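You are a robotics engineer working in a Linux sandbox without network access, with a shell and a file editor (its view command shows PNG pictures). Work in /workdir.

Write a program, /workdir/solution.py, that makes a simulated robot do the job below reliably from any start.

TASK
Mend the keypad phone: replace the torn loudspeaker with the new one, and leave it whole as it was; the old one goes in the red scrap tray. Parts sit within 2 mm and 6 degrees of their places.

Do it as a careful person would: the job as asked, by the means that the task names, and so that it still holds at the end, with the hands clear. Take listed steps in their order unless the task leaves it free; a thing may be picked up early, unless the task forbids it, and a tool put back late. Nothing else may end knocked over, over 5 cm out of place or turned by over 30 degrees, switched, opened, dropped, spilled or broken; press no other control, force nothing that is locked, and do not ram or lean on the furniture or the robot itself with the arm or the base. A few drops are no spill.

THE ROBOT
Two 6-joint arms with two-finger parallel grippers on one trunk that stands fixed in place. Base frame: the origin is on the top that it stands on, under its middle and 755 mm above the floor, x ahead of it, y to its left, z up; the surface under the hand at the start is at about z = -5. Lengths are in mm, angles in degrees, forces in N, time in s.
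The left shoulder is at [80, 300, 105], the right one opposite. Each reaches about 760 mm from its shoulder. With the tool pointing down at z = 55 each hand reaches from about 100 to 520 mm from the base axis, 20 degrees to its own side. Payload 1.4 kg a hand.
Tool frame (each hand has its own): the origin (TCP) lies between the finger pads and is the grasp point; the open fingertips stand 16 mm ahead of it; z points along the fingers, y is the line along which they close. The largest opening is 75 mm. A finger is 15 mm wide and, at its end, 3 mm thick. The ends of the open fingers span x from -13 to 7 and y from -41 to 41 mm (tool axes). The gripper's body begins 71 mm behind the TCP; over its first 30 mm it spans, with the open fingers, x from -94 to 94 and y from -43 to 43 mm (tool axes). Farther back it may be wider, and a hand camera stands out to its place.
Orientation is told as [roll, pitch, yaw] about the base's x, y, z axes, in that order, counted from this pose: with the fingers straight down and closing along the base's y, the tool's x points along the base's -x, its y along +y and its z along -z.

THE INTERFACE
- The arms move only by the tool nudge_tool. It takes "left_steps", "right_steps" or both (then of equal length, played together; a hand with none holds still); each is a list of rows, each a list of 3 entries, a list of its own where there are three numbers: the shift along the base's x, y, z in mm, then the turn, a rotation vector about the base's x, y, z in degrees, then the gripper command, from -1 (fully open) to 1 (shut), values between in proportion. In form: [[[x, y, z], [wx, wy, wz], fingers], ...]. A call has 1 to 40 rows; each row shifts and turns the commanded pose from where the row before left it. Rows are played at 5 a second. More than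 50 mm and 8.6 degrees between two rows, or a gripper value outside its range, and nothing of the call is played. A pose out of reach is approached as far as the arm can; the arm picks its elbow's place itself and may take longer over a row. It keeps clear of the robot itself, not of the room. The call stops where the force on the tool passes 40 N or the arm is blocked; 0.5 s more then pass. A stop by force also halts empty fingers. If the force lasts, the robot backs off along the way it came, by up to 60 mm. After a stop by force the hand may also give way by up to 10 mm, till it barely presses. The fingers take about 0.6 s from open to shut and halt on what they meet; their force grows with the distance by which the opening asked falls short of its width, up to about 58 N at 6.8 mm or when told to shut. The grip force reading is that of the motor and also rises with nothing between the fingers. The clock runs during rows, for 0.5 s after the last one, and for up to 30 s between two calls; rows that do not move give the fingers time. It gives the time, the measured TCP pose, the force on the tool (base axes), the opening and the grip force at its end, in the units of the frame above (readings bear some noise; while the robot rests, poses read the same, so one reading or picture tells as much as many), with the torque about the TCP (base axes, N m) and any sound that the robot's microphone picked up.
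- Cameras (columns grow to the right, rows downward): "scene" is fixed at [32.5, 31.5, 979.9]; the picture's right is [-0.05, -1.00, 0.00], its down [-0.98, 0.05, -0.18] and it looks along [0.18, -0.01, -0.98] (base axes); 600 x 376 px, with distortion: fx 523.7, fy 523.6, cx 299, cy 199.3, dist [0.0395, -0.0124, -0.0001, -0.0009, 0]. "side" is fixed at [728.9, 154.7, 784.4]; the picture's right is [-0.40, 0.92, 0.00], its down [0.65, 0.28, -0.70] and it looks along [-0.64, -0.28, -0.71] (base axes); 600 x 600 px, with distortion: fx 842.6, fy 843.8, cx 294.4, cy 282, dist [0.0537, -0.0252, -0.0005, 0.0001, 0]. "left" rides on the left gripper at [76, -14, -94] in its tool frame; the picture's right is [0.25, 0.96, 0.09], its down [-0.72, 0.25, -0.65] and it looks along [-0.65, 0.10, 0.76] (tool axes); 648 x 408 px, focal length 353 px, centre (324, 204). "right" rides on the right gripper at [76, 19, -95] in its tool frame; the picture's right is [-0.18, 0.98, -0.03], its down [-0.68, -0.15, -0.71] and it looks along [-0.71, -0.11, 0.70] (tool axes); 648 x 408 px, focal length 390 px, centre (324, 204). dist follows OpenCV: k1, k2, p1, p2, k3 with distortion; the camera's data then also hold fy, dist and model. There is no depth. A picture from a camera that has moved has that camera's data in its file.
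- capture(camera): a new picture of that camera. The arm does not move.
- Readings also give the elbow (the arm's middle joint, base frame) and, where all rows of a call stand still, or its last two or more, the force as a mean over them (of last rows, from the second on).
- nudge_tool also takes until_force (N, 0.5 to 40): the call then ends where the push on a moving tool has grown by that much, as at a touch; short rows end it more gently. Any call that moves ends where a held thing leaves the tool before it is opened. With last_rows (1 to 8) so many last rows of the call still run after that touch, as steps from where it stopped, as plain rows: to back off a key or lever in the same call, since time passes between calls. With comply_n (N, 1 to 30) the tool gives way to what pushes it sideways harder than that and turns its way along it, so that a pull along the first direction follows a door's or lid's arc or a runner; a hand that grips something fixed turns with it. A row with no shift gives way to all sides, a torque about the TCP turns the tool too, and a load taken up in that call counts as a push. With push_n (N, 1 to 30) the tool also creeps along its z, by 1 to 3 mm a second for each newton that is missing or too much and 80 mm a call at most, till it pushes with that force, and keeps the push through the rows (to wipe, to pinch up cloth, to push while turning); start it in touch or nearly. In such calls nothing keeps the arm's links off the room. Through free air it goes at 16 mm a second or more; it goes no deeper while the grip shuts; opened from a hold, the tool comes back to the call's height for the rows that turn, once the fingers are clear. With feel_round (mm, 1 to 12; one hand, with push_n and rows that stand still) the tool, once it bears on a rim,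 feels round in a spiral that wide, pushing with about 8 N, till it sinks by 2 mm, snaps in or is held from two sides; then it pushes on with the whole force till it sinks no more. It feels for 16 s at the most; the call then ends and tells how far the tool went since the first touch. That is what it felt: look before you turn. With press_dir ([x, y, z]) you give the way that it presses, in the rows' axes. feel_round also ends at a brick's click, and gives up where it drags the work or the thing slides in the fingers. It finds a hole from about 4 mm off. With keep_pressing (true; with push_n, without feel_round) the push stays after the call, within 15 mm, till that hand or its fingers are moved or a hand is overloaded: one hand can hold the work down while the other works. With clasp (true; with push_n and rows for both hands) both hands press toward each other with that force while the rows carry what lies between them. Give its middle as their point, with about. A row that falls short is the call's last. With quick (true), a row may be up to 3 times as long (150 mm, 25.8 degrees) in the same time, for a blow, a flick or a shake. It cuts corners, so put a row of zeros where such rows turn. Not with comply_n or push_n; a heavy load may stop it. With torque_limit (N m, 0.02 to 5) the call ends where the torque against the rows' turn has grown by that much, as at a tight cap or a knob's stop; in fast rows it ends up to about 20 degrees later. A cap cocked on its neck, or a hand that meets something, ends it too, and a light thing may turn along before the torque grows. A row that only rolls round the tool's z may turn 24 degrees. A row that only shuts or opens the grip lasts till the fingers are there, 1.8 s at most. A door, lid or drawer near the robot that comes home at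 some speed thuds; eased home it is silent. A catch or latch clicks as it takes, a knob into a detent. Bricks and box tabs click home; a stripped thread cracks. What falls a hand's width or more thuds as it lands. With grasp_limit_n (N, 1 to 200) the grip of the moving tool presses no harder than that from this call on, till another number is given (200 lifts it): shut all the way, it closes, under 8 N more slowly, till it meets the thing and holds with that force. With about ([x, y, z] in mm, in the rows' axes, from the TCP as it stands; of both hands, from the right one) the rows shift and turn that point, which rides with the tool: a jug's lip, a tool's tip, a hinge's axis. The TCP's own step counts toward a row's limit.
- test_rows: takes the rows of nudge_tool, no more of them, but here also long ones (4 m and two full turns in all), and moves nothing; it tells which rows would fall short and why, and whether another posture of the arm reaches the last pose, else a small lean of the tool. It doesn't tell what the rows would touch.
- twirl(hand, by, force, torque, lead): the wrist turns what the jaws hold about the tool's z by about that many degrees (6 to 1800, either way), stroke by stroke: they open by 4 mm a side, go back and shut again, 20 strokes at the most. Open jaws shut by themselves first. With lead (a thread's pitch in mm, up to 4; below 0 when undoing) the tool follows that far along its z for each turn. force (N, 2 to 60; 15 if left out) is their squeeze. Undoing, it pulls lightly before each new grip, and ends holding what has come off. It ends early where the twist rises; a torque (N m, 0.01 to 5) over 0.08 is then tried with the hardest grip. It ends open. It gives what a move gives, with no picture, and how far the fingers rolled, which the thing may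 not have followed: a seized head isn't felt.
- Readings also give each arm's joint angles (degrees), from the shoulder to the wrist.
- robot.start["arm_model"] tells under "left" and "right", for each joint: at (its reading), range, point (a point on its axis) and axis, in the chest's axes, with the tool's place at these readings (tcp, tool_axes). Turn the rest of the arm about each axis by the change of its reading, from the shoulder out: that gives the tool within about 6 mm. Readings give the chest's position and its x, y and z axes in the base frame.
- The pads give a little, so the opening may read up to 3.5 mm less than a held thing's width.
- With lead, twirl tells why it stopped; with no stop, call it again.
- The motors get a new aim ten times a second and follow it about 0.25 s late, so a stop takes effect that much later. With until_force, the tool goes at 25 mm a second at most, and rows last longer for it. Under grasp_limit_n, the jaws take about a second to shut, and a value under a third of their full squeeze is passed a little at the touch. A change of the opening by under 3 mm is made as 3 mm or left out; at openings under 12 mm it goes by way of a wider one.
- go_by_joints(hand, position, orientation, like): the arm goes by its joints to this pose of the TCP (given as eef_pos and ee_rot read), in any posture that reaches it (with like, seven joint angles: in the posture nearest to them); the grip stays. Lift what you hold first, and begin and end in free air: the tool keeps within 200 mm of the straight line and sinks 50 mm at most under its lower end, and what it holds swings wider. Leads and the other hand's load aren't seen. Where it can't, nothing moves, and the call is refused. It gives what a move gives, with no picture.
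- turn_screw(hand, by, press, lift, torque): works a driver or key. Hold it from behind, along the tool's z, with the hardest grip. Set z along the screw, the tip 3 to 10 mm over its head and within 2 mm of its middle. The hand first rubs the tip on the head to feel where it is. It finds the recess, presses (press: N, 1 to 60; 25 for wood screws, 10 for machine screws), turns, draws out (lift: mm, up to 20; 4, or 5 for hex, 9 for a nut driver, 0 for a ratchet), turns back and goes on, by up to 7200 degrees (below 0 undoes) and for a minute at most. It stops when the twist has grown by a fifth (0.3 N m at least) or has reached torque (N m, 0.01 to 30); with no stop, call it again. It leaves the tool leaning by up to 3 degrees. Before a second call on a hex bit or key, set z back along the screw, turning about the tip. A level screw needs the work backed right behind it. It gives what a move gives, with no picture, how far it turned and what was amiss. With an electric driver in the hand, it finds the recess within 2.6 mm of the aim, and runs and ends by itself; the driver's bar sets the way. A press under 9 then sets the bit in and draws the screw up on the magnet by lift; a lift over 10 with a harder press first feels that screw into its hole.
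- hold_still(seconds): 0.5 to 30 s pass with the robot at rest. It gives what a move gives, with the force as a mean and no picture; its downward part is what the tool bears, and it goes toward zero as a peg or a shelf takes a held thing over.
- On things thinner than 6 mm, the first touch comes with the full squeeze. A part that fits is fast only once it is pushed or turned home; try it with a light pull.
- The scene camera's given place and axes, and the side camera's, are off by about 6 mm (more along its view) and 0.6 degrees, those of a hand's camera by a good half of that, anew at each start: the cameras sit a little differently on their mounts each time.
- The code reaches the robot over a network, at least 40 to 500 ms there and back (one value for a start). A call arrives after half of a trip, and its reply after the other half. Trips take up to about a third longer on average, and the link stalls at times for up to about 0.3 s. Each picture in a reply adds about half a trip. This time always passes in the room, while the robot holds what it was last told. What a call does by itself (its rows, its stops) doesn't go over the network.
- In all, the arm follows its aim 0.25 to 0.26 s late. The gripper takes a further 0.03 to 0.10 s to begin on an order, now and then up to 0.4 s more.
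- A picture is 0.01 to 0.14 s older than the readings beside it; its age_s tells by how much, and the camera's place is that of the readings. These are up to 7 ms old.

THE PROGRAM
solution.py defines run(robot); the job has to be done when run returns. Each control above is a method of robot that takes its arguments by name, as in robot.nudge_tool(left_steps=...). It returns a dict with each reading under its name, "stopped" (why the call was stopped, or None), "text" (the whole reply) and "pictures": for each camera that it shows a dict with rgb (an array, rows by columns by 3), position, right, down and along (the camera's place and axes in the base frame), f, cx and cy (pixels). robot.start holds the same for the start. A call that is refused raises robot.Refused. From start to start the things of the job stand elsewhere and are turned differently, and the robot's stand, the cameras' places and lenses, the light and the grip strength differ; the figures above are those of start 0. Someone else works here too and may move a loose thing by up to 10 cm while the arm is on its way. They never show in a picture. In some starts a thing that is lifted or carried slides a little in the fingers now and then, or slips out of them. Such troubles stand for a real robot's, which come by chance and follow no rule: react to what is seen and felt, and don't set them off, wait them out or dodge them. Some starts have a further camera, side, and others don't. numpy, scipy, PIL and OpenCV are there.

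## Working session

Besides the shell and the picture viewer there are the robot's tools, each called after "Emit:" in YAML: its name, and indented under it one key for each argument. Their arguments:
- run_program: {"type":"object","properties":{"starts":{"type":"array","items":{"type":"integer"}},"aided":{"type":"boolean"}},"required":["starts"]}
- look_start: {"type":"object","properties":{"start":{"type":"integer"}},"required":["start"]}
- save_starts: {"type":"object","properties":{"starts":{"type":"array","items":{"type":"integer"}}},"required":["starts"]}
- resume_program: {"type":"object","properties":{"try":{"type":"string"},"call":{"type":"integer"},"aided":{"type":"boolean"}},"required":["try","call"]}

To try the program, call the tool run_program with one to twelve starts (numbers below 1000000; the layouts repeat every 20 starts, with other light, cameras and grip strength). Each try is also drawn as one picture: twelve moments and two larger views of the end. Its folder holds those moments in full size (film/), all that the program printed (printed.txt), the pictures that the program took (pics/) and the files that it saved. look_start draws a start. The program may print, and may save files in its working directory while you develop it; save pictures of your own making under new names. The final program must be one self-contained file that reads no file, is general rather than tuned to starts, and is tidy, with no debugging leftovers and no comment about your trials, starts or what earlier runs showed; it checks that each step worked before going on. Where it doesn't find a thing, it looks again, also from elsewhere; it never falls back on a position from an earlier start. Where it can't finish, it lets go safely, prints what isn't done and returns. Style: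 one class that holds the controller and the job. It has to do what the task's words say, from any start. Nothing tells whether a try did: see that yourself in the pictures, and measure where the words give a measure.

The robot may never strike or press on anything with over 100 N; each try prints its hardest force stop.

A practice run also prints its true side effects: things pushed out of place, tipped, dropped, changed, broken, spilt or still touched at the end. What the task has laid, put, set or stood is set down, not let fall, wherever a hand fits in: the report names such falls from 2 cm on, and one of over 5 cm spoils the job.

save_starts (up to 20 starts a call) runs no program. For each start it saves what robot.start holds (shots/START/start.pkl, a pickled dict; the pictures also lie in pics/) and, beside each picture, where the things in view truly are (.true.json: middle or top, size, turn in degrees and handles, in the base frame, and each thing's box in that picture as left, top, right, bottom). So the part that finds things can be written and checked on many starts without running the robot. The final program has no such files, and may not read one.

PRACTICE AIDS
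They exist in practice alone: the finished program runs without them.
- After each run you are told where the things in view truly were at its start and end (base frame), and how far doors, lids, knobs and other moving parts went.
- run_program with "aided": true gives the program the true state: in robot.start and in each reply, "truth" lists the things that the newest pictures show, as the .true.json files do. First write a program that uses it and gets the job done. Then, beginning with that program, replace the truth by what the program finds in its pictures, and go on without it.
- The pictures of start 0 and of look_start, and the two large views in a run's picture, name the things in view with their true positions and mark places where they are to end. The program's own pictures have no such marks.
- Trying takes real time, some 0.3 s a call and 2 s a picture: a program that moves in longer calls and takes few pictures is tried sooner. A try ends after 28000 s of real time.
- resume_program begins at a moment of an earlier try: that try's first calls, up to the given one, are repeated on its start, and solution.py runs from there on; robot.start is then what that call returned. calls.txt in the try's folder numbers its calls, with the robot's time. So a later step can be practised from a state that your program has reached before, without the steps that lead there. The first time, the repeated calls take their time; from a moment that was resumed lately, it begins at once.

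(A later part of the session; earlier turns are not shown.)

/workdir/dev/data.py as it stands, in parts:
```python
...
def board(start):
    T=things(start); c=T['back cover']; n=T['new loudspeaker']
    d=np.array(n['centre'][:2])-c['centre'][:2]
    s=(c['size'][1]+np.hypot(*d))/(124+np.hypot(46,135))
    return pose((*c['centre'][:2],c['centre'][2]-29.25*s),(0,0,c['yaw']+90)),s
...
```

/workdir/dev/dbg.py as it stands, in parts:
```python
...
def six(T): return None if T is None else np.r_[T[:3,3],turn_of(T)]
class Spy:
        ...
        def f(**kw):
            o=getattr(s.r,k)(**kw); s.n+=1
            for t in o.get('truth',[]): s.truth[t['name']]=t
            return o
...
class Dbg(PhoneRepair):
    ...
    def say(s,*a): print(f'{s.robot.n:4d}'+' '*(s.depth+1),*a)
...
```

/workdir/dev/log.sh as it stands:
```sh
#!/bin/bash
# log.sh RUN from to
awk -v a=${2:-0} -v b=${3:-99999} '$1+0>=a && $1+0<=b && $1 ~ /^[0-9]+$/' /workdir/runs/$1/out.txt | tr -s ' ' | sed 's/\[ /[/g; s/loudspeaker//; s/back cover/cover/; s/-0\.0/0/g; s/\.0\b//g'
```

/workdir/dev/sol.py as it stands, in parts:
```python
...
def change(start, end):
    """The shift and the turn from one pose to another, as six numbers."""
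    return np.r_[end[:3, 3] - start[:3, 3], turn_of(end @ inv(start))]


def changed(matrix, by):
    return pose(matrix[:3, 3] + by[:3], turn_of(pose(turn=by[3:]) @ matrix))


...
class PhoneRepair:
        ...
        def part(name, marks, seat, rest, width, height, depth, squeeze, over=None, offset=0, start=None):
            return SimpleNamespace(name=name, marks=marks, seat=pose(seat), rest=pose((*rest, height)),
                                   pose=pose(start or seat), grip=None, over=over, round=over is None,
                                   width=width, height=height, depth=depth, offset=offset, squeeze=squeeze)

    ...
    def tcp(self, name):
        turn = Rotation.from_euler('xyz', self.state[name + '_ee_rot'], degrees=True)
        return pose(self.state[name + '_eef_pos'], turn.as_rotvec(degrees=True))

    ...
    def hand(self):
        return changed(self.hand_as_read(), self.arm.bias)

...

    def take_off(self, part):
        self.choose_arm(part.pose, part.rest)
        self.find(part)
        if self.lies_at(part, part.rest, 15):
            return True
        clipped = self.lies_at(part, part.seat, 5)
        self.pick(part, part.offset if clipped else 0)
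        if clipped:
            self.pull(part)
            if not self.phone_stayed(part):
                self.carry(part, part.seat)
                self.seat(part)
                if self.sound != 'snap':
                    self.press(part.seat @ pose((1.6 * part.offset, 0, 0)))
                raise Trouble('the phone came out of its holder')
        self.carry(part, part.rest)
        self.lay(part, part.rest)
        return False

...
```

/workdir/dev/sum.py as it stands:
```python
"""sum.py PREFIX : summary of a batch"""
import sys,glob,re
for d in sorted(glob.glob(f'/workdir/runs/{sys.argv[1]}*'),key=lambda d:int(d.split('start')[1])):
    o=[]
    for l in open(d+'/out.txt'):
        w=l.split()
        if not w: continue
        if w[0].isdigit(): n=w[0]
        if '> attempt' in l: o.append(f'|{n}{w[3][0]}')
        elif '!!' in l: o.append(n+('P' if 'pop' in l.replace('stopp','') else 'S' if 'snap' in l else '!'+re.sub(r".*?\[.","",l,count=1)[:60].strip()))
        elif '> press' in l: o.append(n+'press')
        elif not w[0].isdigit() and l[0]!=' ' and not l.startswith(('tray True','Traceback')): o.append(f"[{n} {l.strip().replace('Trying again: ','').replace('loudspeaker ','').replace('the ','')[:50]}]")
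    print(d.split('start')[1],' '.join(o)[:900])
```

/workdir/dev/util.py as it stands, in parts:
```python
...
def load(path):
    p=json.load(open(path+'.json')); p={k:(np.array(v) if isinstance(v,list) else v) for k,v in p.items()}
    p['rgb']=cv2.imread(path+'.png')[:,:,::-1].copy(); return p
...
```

View /workdir/view/a.png

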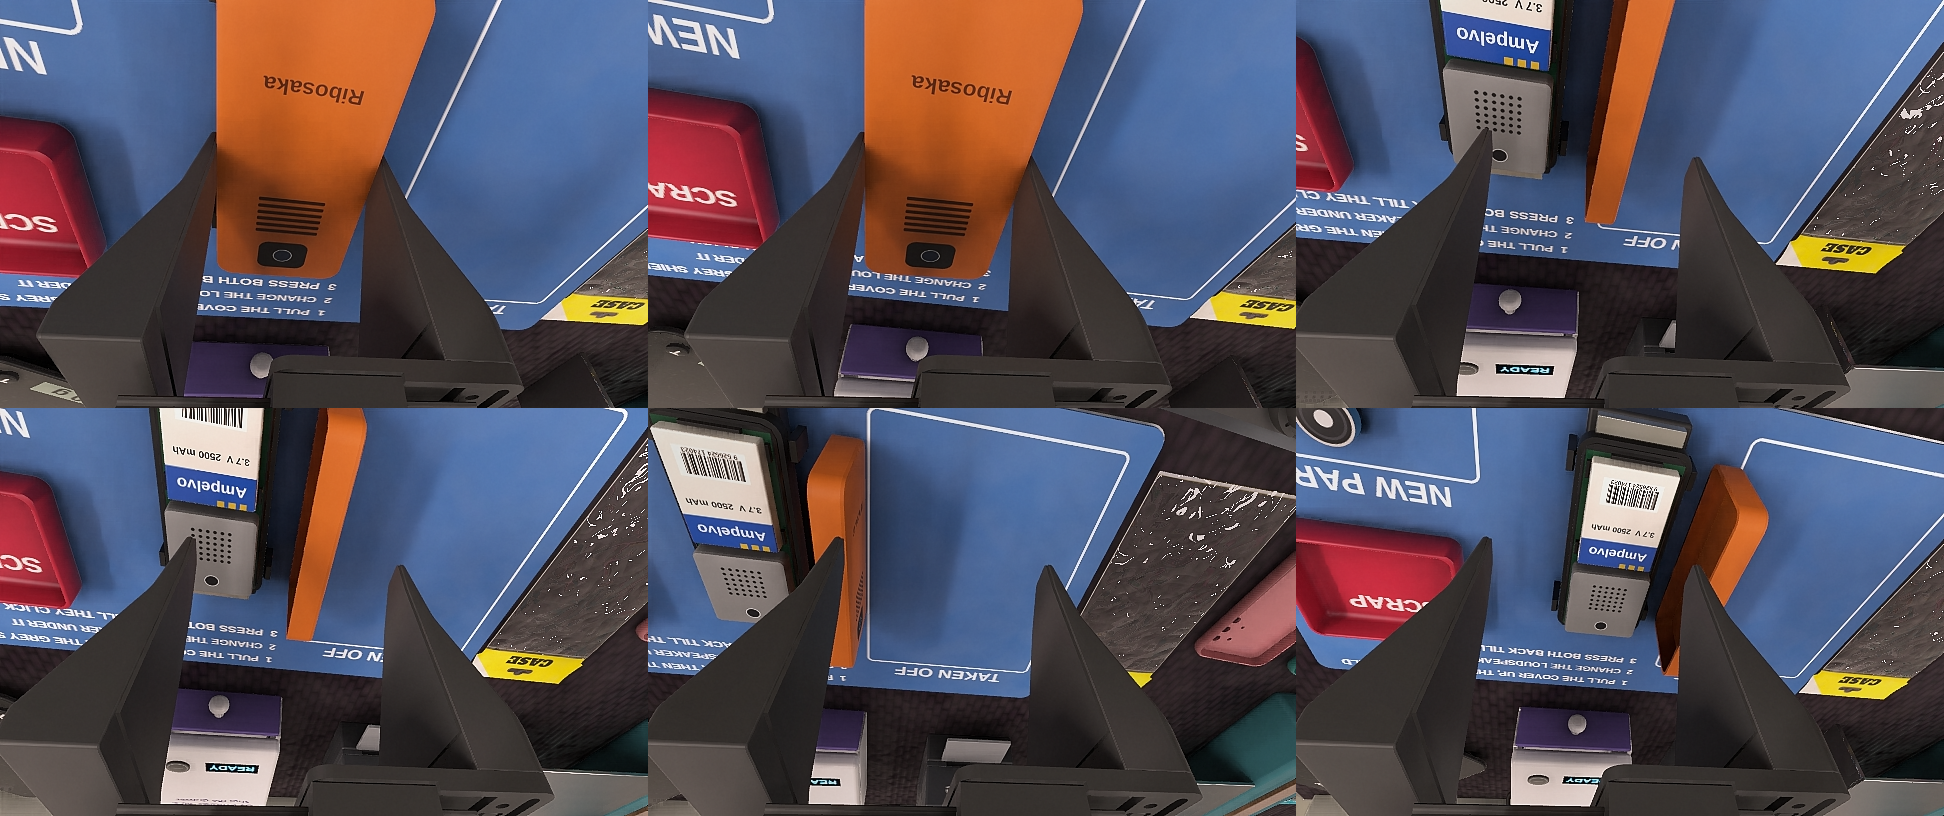

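Emit:
run_program:
  starts: [106]
  aided: true

```text
start 106: the program ran to its end; ended at 361 s after 368 calls; force stops 0; side effects: none; picture: runs/021_start106/film.png
truly, at the start (base frame, mm): new loudspeaker middle [179.0, -139.0, 19.0], turned -85.0 degrees; phone body middle [216.0, 11.0, 30.0], turned -85.0 degrees; back cover middle [216.0, 11.0, 38.0], turned -85.0 degrees; red scrap tray top [290.0, -129.0, 10.0], turned -85.0 degrees; print key middle [504.0, 191.0, 82.0], slid to -0.0 (shut 0.0, open 2.0); label printer middle [520.0, 220.0, 41.0], turned -85.0 degrees; sponge middle [263.0, -253.0, 16.0]; label printer lid middle [569.0, 225.0, 86.0], turned to -0.0 degrees (shut 0.0, open 105.0); empty yellow-topped sleeve middle [236.0, 302.0, 1.0]; label roll middle [569.0, 225.0, 46.0], turned -85.0 degrees; parcel scale tare button middle [505.0, -165.0, 19.0], slid to -0.0 (shut 0.0, open 2.0); scrap tray middle [290.0, -129.0, 18.0], turned -85.0 degrees; bare phone case middle [191.0, 411.0, 5.0], turned -92.0 degrees; parcel scale middle [606.0, -180.0, 9.0], turned -131.0 degrees; label printer cord middle [658.0, 268.0, 16.0]; heat sealer middle [477.0, 480.0, 57.0], turned -85.0 degrees
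truly, at the end (base frame, mm): new loudspeaker middle [240.0, 14.0, 36.0], turned -85.0 degrees; phone body middle [216.0, 11.0, 30.0], turned -85.0 degrees; back cover middle [216.0, 11.0, 38.0], turned -85.0 degrees; torn loudspeaker middle [290.0, -130.0, 14.0], turned -85.0 degrees; red scrap tray top [290.0, -129.0, 10.0], turned -85.0 degrees; print key middle [504.0, 191.0, 82.0], slid to -0.0 (shut 0.0, open 2.0); label printer middle [520.0, 220.0, 41.0], turned -85.0 degrees; sponge middle [263.0, -253.0, 16.0]; label printer lid middle [569.0, 225.0, 86.0], turned to -0.0 degrees (shut 0.0, open 105.0); parcel scale tare button middle [505.0, -165.0, 19.0], slid to -0.0 (shut 0.0, open 2.0); label roll middle [569.0, 225.0, 46.0], turned -85.0 degrees; empty yellow-topped sleeve middle [236.0, 302.0, 1.0]; scrap tray middle [290.0, -129.0, 18.0], turned -85.0 degrees; parcel scale middle [606.0, -180.0, 9.0], turned -131.0 degrees; bare phone case middle [191.0, 411.0, 5.0], turned -92.0 degrees; sealer arm middle [459.0, 566.0, 152.0], turned to -20.0 degrees (shut -20.0, open 0.0)
truly, parts that move: print key slides from 0 (shut) to 2 (open) mm: -0 at the start, -0 to -0 on the way, -0 at the end; label printer lid turns from 0 (shut) to 105 (open) degrees: -0 at the start, -0 to -0 on the way, -0 at the end; parcel scale tare button slides from 0 (shut) to 2 (open) mm: -0 at the start, -0 to -0 on the way, -0 at the end; sealer arm turns from -20 (shut) to 0 (open) degrees: -20 at the start, -20 to -20 on the way, -20 at the end; sealer time dial turns from -45 (shut) to 45 (open) degrees: -45 at the start, -45 to -45 on the way, -45 at the end; curing lamp start key slides from 0 (shut) to 2 (open) mm: -0 at the start, -0 to -0 on the way, -0 at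 the end; curing lamp drawer slides from 0 (shut) to 175 (open) mm: 0 at the start, 0 to 0 on the way, 0 at the end
The phone is mended. 
calls 368 looks 94 sim 360.6 real 429 clicks 2
```

```bash
cd /workdir; cd dev; python ev.py 021; python sum.py 021; cd ..; cat > solution.py <<'E'
def run(robot):
    print(robot.start['stopped']); print(robot.start['text'])
E
```

```text
106 144slide:t:car(-1,0,2,2,-3,0)
106 |42b 60P |82s 99P |123t |160n |197s 300S |307b 360S [366 The phone is mended.]
```

Emit:
resume_program:
  try: "020_start106"
  call: 63

```text
start 106: the program ran to its end; ended at 72 s after 0 calls; force stops 0; side effects: keypad cover is still touched; picture: runs/022_start106/film.png
truly, at the start (base frame, mm): new loudspeaker middle [179.0, -139.0, 19.0], turned -85.0 degrees; phone body middle [216.0, 11.0, 30.0], turned -85.0 degrees; back cover middle [216.0, 11.0, 38.0], turned -85.0 degrees; red scrap tray top [290.0, -129.0, 10.0], turned -85.0 degrees; print key middle [504.0, 191.0, 82.0], slid to -0.0 (shut 0.0, open 2.0); label printer middle [520.0, 220.0, 41.0], turned -85.0 degrees; sponge middle [263.0, -253.0, 16.0]; label printer lid middle [569.0, 225.0, 86.0], turned to -0.0 degrees (shut 0.0, open 105.0); empty yellow-topped sleeve middle [236.0, 302.0, 1.0]; label roll middle [569.0, 225.0, 46.0], turned -85.0 degrees; parcel scale tare button middle [505.0, -165.0, 19.0], slid to -0.0 (shut 0.0, open 2.0); scrap tray middle [290.0, -129.0, 18.0], turned -85.0 degrees; bare phone case middle [191.0, 411.0, 5.0], turned -92.0 degrees; parcel scale middle [606.0, -180.0, 9.0], turned -131.0 degrees; label printer cord middle [658.0, 268.0, 16.0]; heat sealer middle [477.0, 480.0, 57.0], turned -85.0 degrees
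truly, at the end (base frame, mm): new loudspeaker middle [179.0, -139.0, 19.0], turned -85.0 degrees; phone battery middle [187.0, 8.0, 37.0], turned -85.0 degrees; phone body middle [216.0, 11.0, 30.0], turned -85.0 degrees; back cover middle [220.0, 68.0, 36.0], turned -90.0 degrees; red scrap tray top [290.0, -129.0, 10.0], turned -85.0 degrees; repair board middle [262.0, 15.0, 14.0], turned -85.0 degrees; sponge middle [263.0, -253.0, 16.0]; parcel scale tare button middle [505.0, -165.0, 19.0], slid to -0.0 (shut 0.0, open 2.0); scrap tray middle [290.0, -129.0, 18.0], turned -85.0 degrees; empty yellow-topped sleeve middle [236.0, 302.0, 1.0]; parcel scale middle [606.0, -180.0, 9.0], turned -131.0 degrees; curing lamp start key middle [487.0, 5.0, 62.0], slid to -0.0 (shut 0.0, open 2.0); curing lamp drawer middle [514.0, 39.0, 13.0], slid to 0.0 (shut 0.0, open 175.0); print key middle [504.0, 191.0, 82.0], slid to -0.0 (shut 0.0, open 2.0); curing lamp middle [549.0, 42.0, 31.0], turned -85.0 degrees; label printer middle [520.0, 220.0, 41.0], turned -85.0 degrees
truly, parts that move: print key slides from 0 (shut) to 2 (open) mm: -0 at the start, -0 to -0 on the way, -0 at the end; label printer lid turns from 0 (shut) to 105 (open) degrees: -0 at the start, -0 to -0 on the way, -0 at the end; parcel scale tare button slides from 0 (shut) to 2 (open) mm: -0 at the start, -0 to -0 on the way, -0 at the end; sealer arm turns from -20 (shut) to 0 (open) degrees: -20 at the start, -20 to -20 on the way, -20 at the end; sealer time dial turns from -45 (shut) to 45 (open) degrees: -45 at the start, -45 to -45 on the way, -45 at the end; curing lamp start key slides from 0 (shut) to 2 (open) mm: -0 at the start, -0 to -0 on the way, -0 at the end; curing lamp drawer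 slides from 0 (shut) to 175 (open) mm: 0 at the start, 0 to 0 on the way, 0 at the end
stopped in row 8 (left hand): the held thing left the tool; the commanded pose is now the measured one
clock: 71.8
left_eef_pos: [217.6, 45.6, 82.2]
left_ee_rot: [-5.1, 2.1, 1.2]
left_ft_force: [2.2, -4.6, 1.0]
left_moment: [0.1, 0.0, 0.07]
left_finger_gap: 38.4
left_grasp_force: 0.0
left_joint angles: [49.0, 9.7, 0.0, 104.3, 63.3, 85.1, 50.4]
left_elbow: [102.0, 251.1, 365.0]
right_eef_pos: [395.6, -298.3, 115.1]
right_ee_rot: [0.0, 1.7, -0.1]
right_ft_force: [1.0, -0.2, 0.5]
right_moment: [-0.02, 0.0, 0.02]
right_finger_gap: 75.0
right_grasp_force: 0.1
right_joint angles: [0.2, 25.7, 0.0, 75.6, 80.4, 89.9, 0.4]
right_elbow: [193.8, -299.1, 343.0]
left joints allow a turn about the tool's z of: [180.0, -60.0]
chest position: [-0.0, -0.2, 104.9]
chest axes: [[1.0, 0.0, 0.0], [0.0, 1.0, 0.0], [0.0, 0.0, 1.0]]
stopped in row 8 (left hand): the held thing left the tool; the commanded pose is now the measured one
```

```bash
cd /workdir
cp dev/sol.py dev/sol_020.py
cat > dev/drop.py <<'E'
"""dev: let parts fall in mid carry to practise the recovery"""
import dbg,sol,traceback
from dbg import *
def job(plan,seed):
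    """plan: {step index: [path lengths or None]}"""
    def go(d):
        rng=np.random.default_rng(seed); st=dict(step=-1,left=[],path=0)
        att,cmd,pick=d.attempt,d.command,d.pick
        def attempt(step,part):
            st['step']=[('take_off','b'),('take_off','s'),('scrap','t'),('put_in','n'),('put_in','s'),('put_in','b')].index((step.__name__,part.name[0])); st['part']=part
            st['left']=list(plan.get(st['step'],[])); return att(step,part)
        def command(aim,*a,**k):
            by=[f.name for f in traceback.extract_stack()]
            if st['left'] and 'carry' in by and 'turn_over' not in by:
                p=st['part']; y0=(d.hand()@p.grip)[1,3]; way=change(d.arm.aim,aim); y1=y0+(d.board[:3,1]@way[:3])/d.arm.scale; y=st['left'][0]
                if min(y0,y1)<y<max(y0,y1) and abs(y1-y0)>12:
                    st['left'].pop(0); cmd(changed(d.arm.aim,way*(y-y0)/(y1-y0)),*a,**k)
                    d.say('DROP',p.name,six(d.hand()@p.grip)); print(f'drop {p.name} at {y}')
                    d.arm.fingers=max(1-2*(p.width+10)*d.arm.scale/75,-1); cmd(changed(d.arm.aim,way*6/norm(way[:3])),2)
                    d.arm.fingers=1-2*max(p.width-16,4)*d.arm.scale/75; cmd(d.arm.aim); d.arm.fingers=1; d.arm.aim=d.tcp(d.arm.name)
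                    return False
            return cmd(aim,*a,**k)
        d.attempt,d.command=attempt,command
        d.run()
    return go
E
cat > solution.py <<'E'
import sys; sys.path.insert(0,'/workdir/dev')
import dbg,drop,sol,numpy as np
sol.TRIES=4
def run(robot):
    seed=int(abs(np.sum(robot.start['left_eef_pos'])*10+np.sum(robot.start['right_eef_pos'])*1000)); rng=np.random.default_rng(seed)
    first=int(rng.integers(0,4)); u=lambda a,b:[round(float(rng.uniform(a,b)))]
    plan={0:u(10,56),1:u(10,52),2:u(-100,-10),3:u(-130,-10),4:u(10,52),5:u(10,56)}
    dbg.run(robot,drop.job({k:v for k,v in plan.items() if k>=first},seed))
E
bash dev/log.sh 021_start106 225 300 | cut -c1-170 | grep -v "look" | head -50; python - <<'E'
import pickle
L=pickle.load(open('/workdir/runs/021_start106/dbg.pkl','rb'))
print(L['arm_model']['left']); print(L['looks'][30]['truth'])
E
```

```text
 225 see shield 0.85 [27.8 3.6 55.4 1.3 0.4 0.3] inhand [-0.2 -0.1 6.6 0.1 -0.1 0.1]
 225 > seat shield t=240
 228 see shield 0.86 [32.1 -1.4 46.2 0.4 0 -0.1] inhand [-0.2 -0.1 6.6 0.1 -0.1 0.1]
 230 see shield 0.86 [31.7 -1.4 45.3 0.1 0.2 -0.2] inhand [-0.2 -0.1 6.6 0.1 -0.1 0.1]
 232 see shield 0.86 [31.4 0.7 44.6 -0.3 -0.3 -0.2] inhand [-0.2 -0.1 6.5 0 -0.2 0.1]
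 236 see shield 0.86 [30.4 0.5 38.1 -0.2 0 0.1] inhand [-0.2 -0.1 6.6 0.1 -0.2 0.1]
 238 see shield 0.85 [30.4 0.4 38 -0.2 0 0.2] inhand [-0.2 -0.1 6.6 0 -0.2 0.1]
 240 see shield 0.86 [31.3 1.4 39.5 0.1 -0.1 0.3] inhand [-0.2 -0.1 6.6 0.1 -0.2 0.1]
 242 see shield 0.85 [31.3 1.4 39.5 0.1 -0.1 0] inhand [-0.2 -0.1 6.6 0.1 -0.2 0.1]
 244 see shield 0.85 [31 0.2 36.6 0 0.1 -0.1] inhand [-0.2 -0.1 6.6 0.1 -0.1 0.1]
 246 see shield 0.85 [30.7 -1.2 38.1 -0.1 0.2 -0.2] inhand [-0.2 -0.1 6.6 0.1 -0.1 0.1]
 248 see shield 0.85 [31.1 -1.1 38.7 0 0.1 0] inhand [-0.2 -0.1 6.6 0.1 -0.1 0.1]
 250 see shield 0.86 [31.5 -0.7 39.1 0.1 0 0] inhand [-0.2 -0.1 6.6 0.1 -0.1 0.1]
 252 see shield 0.86 [32.4 0.3 41.7 0.2 -0.2 0] inhand [-0.2 -0.1 6.6 0 -0.2 0.1]
 254 see shield 0.85 [30.8 -1.4 38.5 -0.1 0.1 0] inhand [-0.2 -0.1 6.6 0.1 -0.1 0.1]
 256 see shield 0.86 [31.4 -0.5 39.5 0 0 0] inhand [-0.3 -0.1 6.6 0.1 -0.1 0.1]
 258 see shield 0.85 [30.9 0.1 39.6 0.1 0 0] inhand [-0.2 -0.1 6.6 0.1 -0.1 0.1]
 263 see shield 0.86 [30.9 2.3 37 0.4 -0.1 0] inhand [-0.3 0 6.7 0.2 0 0.1]
 265 see shield 0.85 [31 1.1 38.1 -0.1 -0.3 -0.1] inhand [-0.2 -0.1 6.5 0.1 -0.1 0.1]
 267 see shield 0.86 [31.1 1.1 38.1 0 -0.3 -0.1] inhand [-0.1 -0.1 6.5 0.1 -0.2 0.1]
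 269 see shield 0.86 [29.9 0.1 38.8 0 0.4 -0.1] inhand [-0.2 -0.1 6.6 0.1 0 0.1]
 271 see shield 0.86 [30.2 0.1 39.6 0 0.3 0.3] inhand [-0.2 -0.1 6.6 0.1 0 0.1]
 273 see shield 0.84 [30.2 0.1 39.6 0 0.3 0.3] inhand [-0.2 -0.1 6.6 0.1 0 0.1]
 275 see shield 0.86 [31.6 -0.3 39.3 -0.2 -0.1 -0.2] inhand [-0.2 -0.1 6.6 0.1 0 0.1]
 277 see shield 0.86 [32 0.2 38.6 -0.1 -0.2 -0.2] inhand [-0.2 -0.1 6.6 0.1 0 0.1]
 279 see shield 0.86 [31.3 -0.7 37.5 0.1 -0.2 -0.1] inhand [-0.2 -0.1 6.6 0.1 -0.1 0.1]
 281 see shield 0.86 [31.6 -0.4 38.8 0.1 -0.2 -0.1] inhand [-0.2 -0.1 6.6 0.1 0 0.1]
 283 see shield 0.86 [32 0.1 39.5 0.3 -0.3 -0.1] inhand [-0.2 -0.1 6.6 0.1 0 0.1]
 285 see shield 0.86 [31.7 -0.3 40.5 0 0 -0.1] inhand [-0.3 -0.1 6.6 0.1 0 0.1]
 287 see shield 0.85 [31.7 -0.3 40.5 0 0 -0.1] inhand [-0.2 -0.1 6.6 0.1 0 0.1]
 293 see shield 0.86 [31.3 0.2 34.8 0 0 0.1] inhand [-0.2 -0.1 6.6 0.2 -0.1 0.1]
 300 !! None ['heard: snap'] F [-0.4, -2.9, 16.2] lag [-2.4 -9.1 -39]
{'at': [0.39, 25.83, 0.0, 76.64, 78.71, 89.69, 0.35], 'range': [[-148.0, 173.0], [-88.0, 118.0], [0.0, 0.0], [2.0, 175.0], [-88.0, 88.0], [2.0, 178.0], [-118.0, 118.0]], 'point': [[60.0, 300.0, -40.9], [80.0, 299.8, 0.0], [80.0, 299.8, 0.0], [195.0, 299.1, 237.7], [447.2, 297.3, 243.4], [485.2, 297.1, 168.6], [444.9, 297.2, 134.1]], 'axis': [[0.0, 0.0, -1.0], [0.0068, 1.0, 0.0], [0.0, 0.0, 0.0], [0.0068, 1.0, 0.0], [0.0068, 1.0, 0.0], [0.9998, -0.0068, -0.0205], [0.0206, 0.0053, 0.9998]], 'slides': [False, False, False, False, False, False, False], 'tcp': [398.3, 296.5, 4.0], 'tool_axes': [[-0.9998, 0.0006, 0.0206], [0.0005, 1.0, -0.0053], [-0.0206, -0.0053, -0.9998]]}
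{'new loudspeaker': {'name': 'new loudspeaker', 'centre': [179.0, -139.0, 19.0], 'size': [26.0, 26.0, 8.0], 'yaw': -85.0, 'tilt': 0, 'foot_top_z': [15.0, 22.0]}, 'phone body': {'name': 'phone body', 'centre': [216.0, 11.0, 30.0], 'size': [58.0, 134.0, 16.0], 'yaw': -85.0, 'tilt': 0, 'foot_top_z': [22.0, 38.0]}, 'back cover': {'name': 'back cover', 'centre': [274.0, 120.0, 14.0], 'size': [58.0, 134.0, 16.0], 'yaw': -85.0, 'tilt': 0, 'foot_top_z': [6.0, 22.0]}, 'scrap tray': {'name': 'scrap tray', 'centre': [290.0, -129.0, 18.0], 'size': [104.0, 87.0, 23.0], 'yaw': -85.0, 'tilt': 0, 'foot_top_z': [6.0, 29.0]}, 'repair board': {'name': 'repair board', 'centre': [262.0, 15.0, 14.0], 'size': [454.0, 270.0, 28.0], 'yaw': -85.0, 'tilt': 0, 'foot_top_z': [0.0, 28.0]}, 'phone battery': {'name': 'phone battery', 'centre': [187.0, 8.0, 37.0], 'size': [43.0, 61.0, 9.0], 'yaw': -85.0, 'tilt': 0, 'foot_top_z': [32.0, 41.0]}, 'speaker shield': {'name': 'speaker shield', 'centre': [165.0, 102.0, 11.0], 'size': [48.0, 54.0, 10.0], 'yaw': -85.0, 'tilt': 0, 'foot_top_z': [6.0, 17.0]}, 'torn loudspeaker': {'name': 'torn loudspeaker', 'centre': [254.0, -130.0, 59.0], 'size': [26.0, 26.0, 8.0], 'yaw': -85.0, 'tilt': 1, 'foot_top_z': [55.0, 63.0]}}
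```

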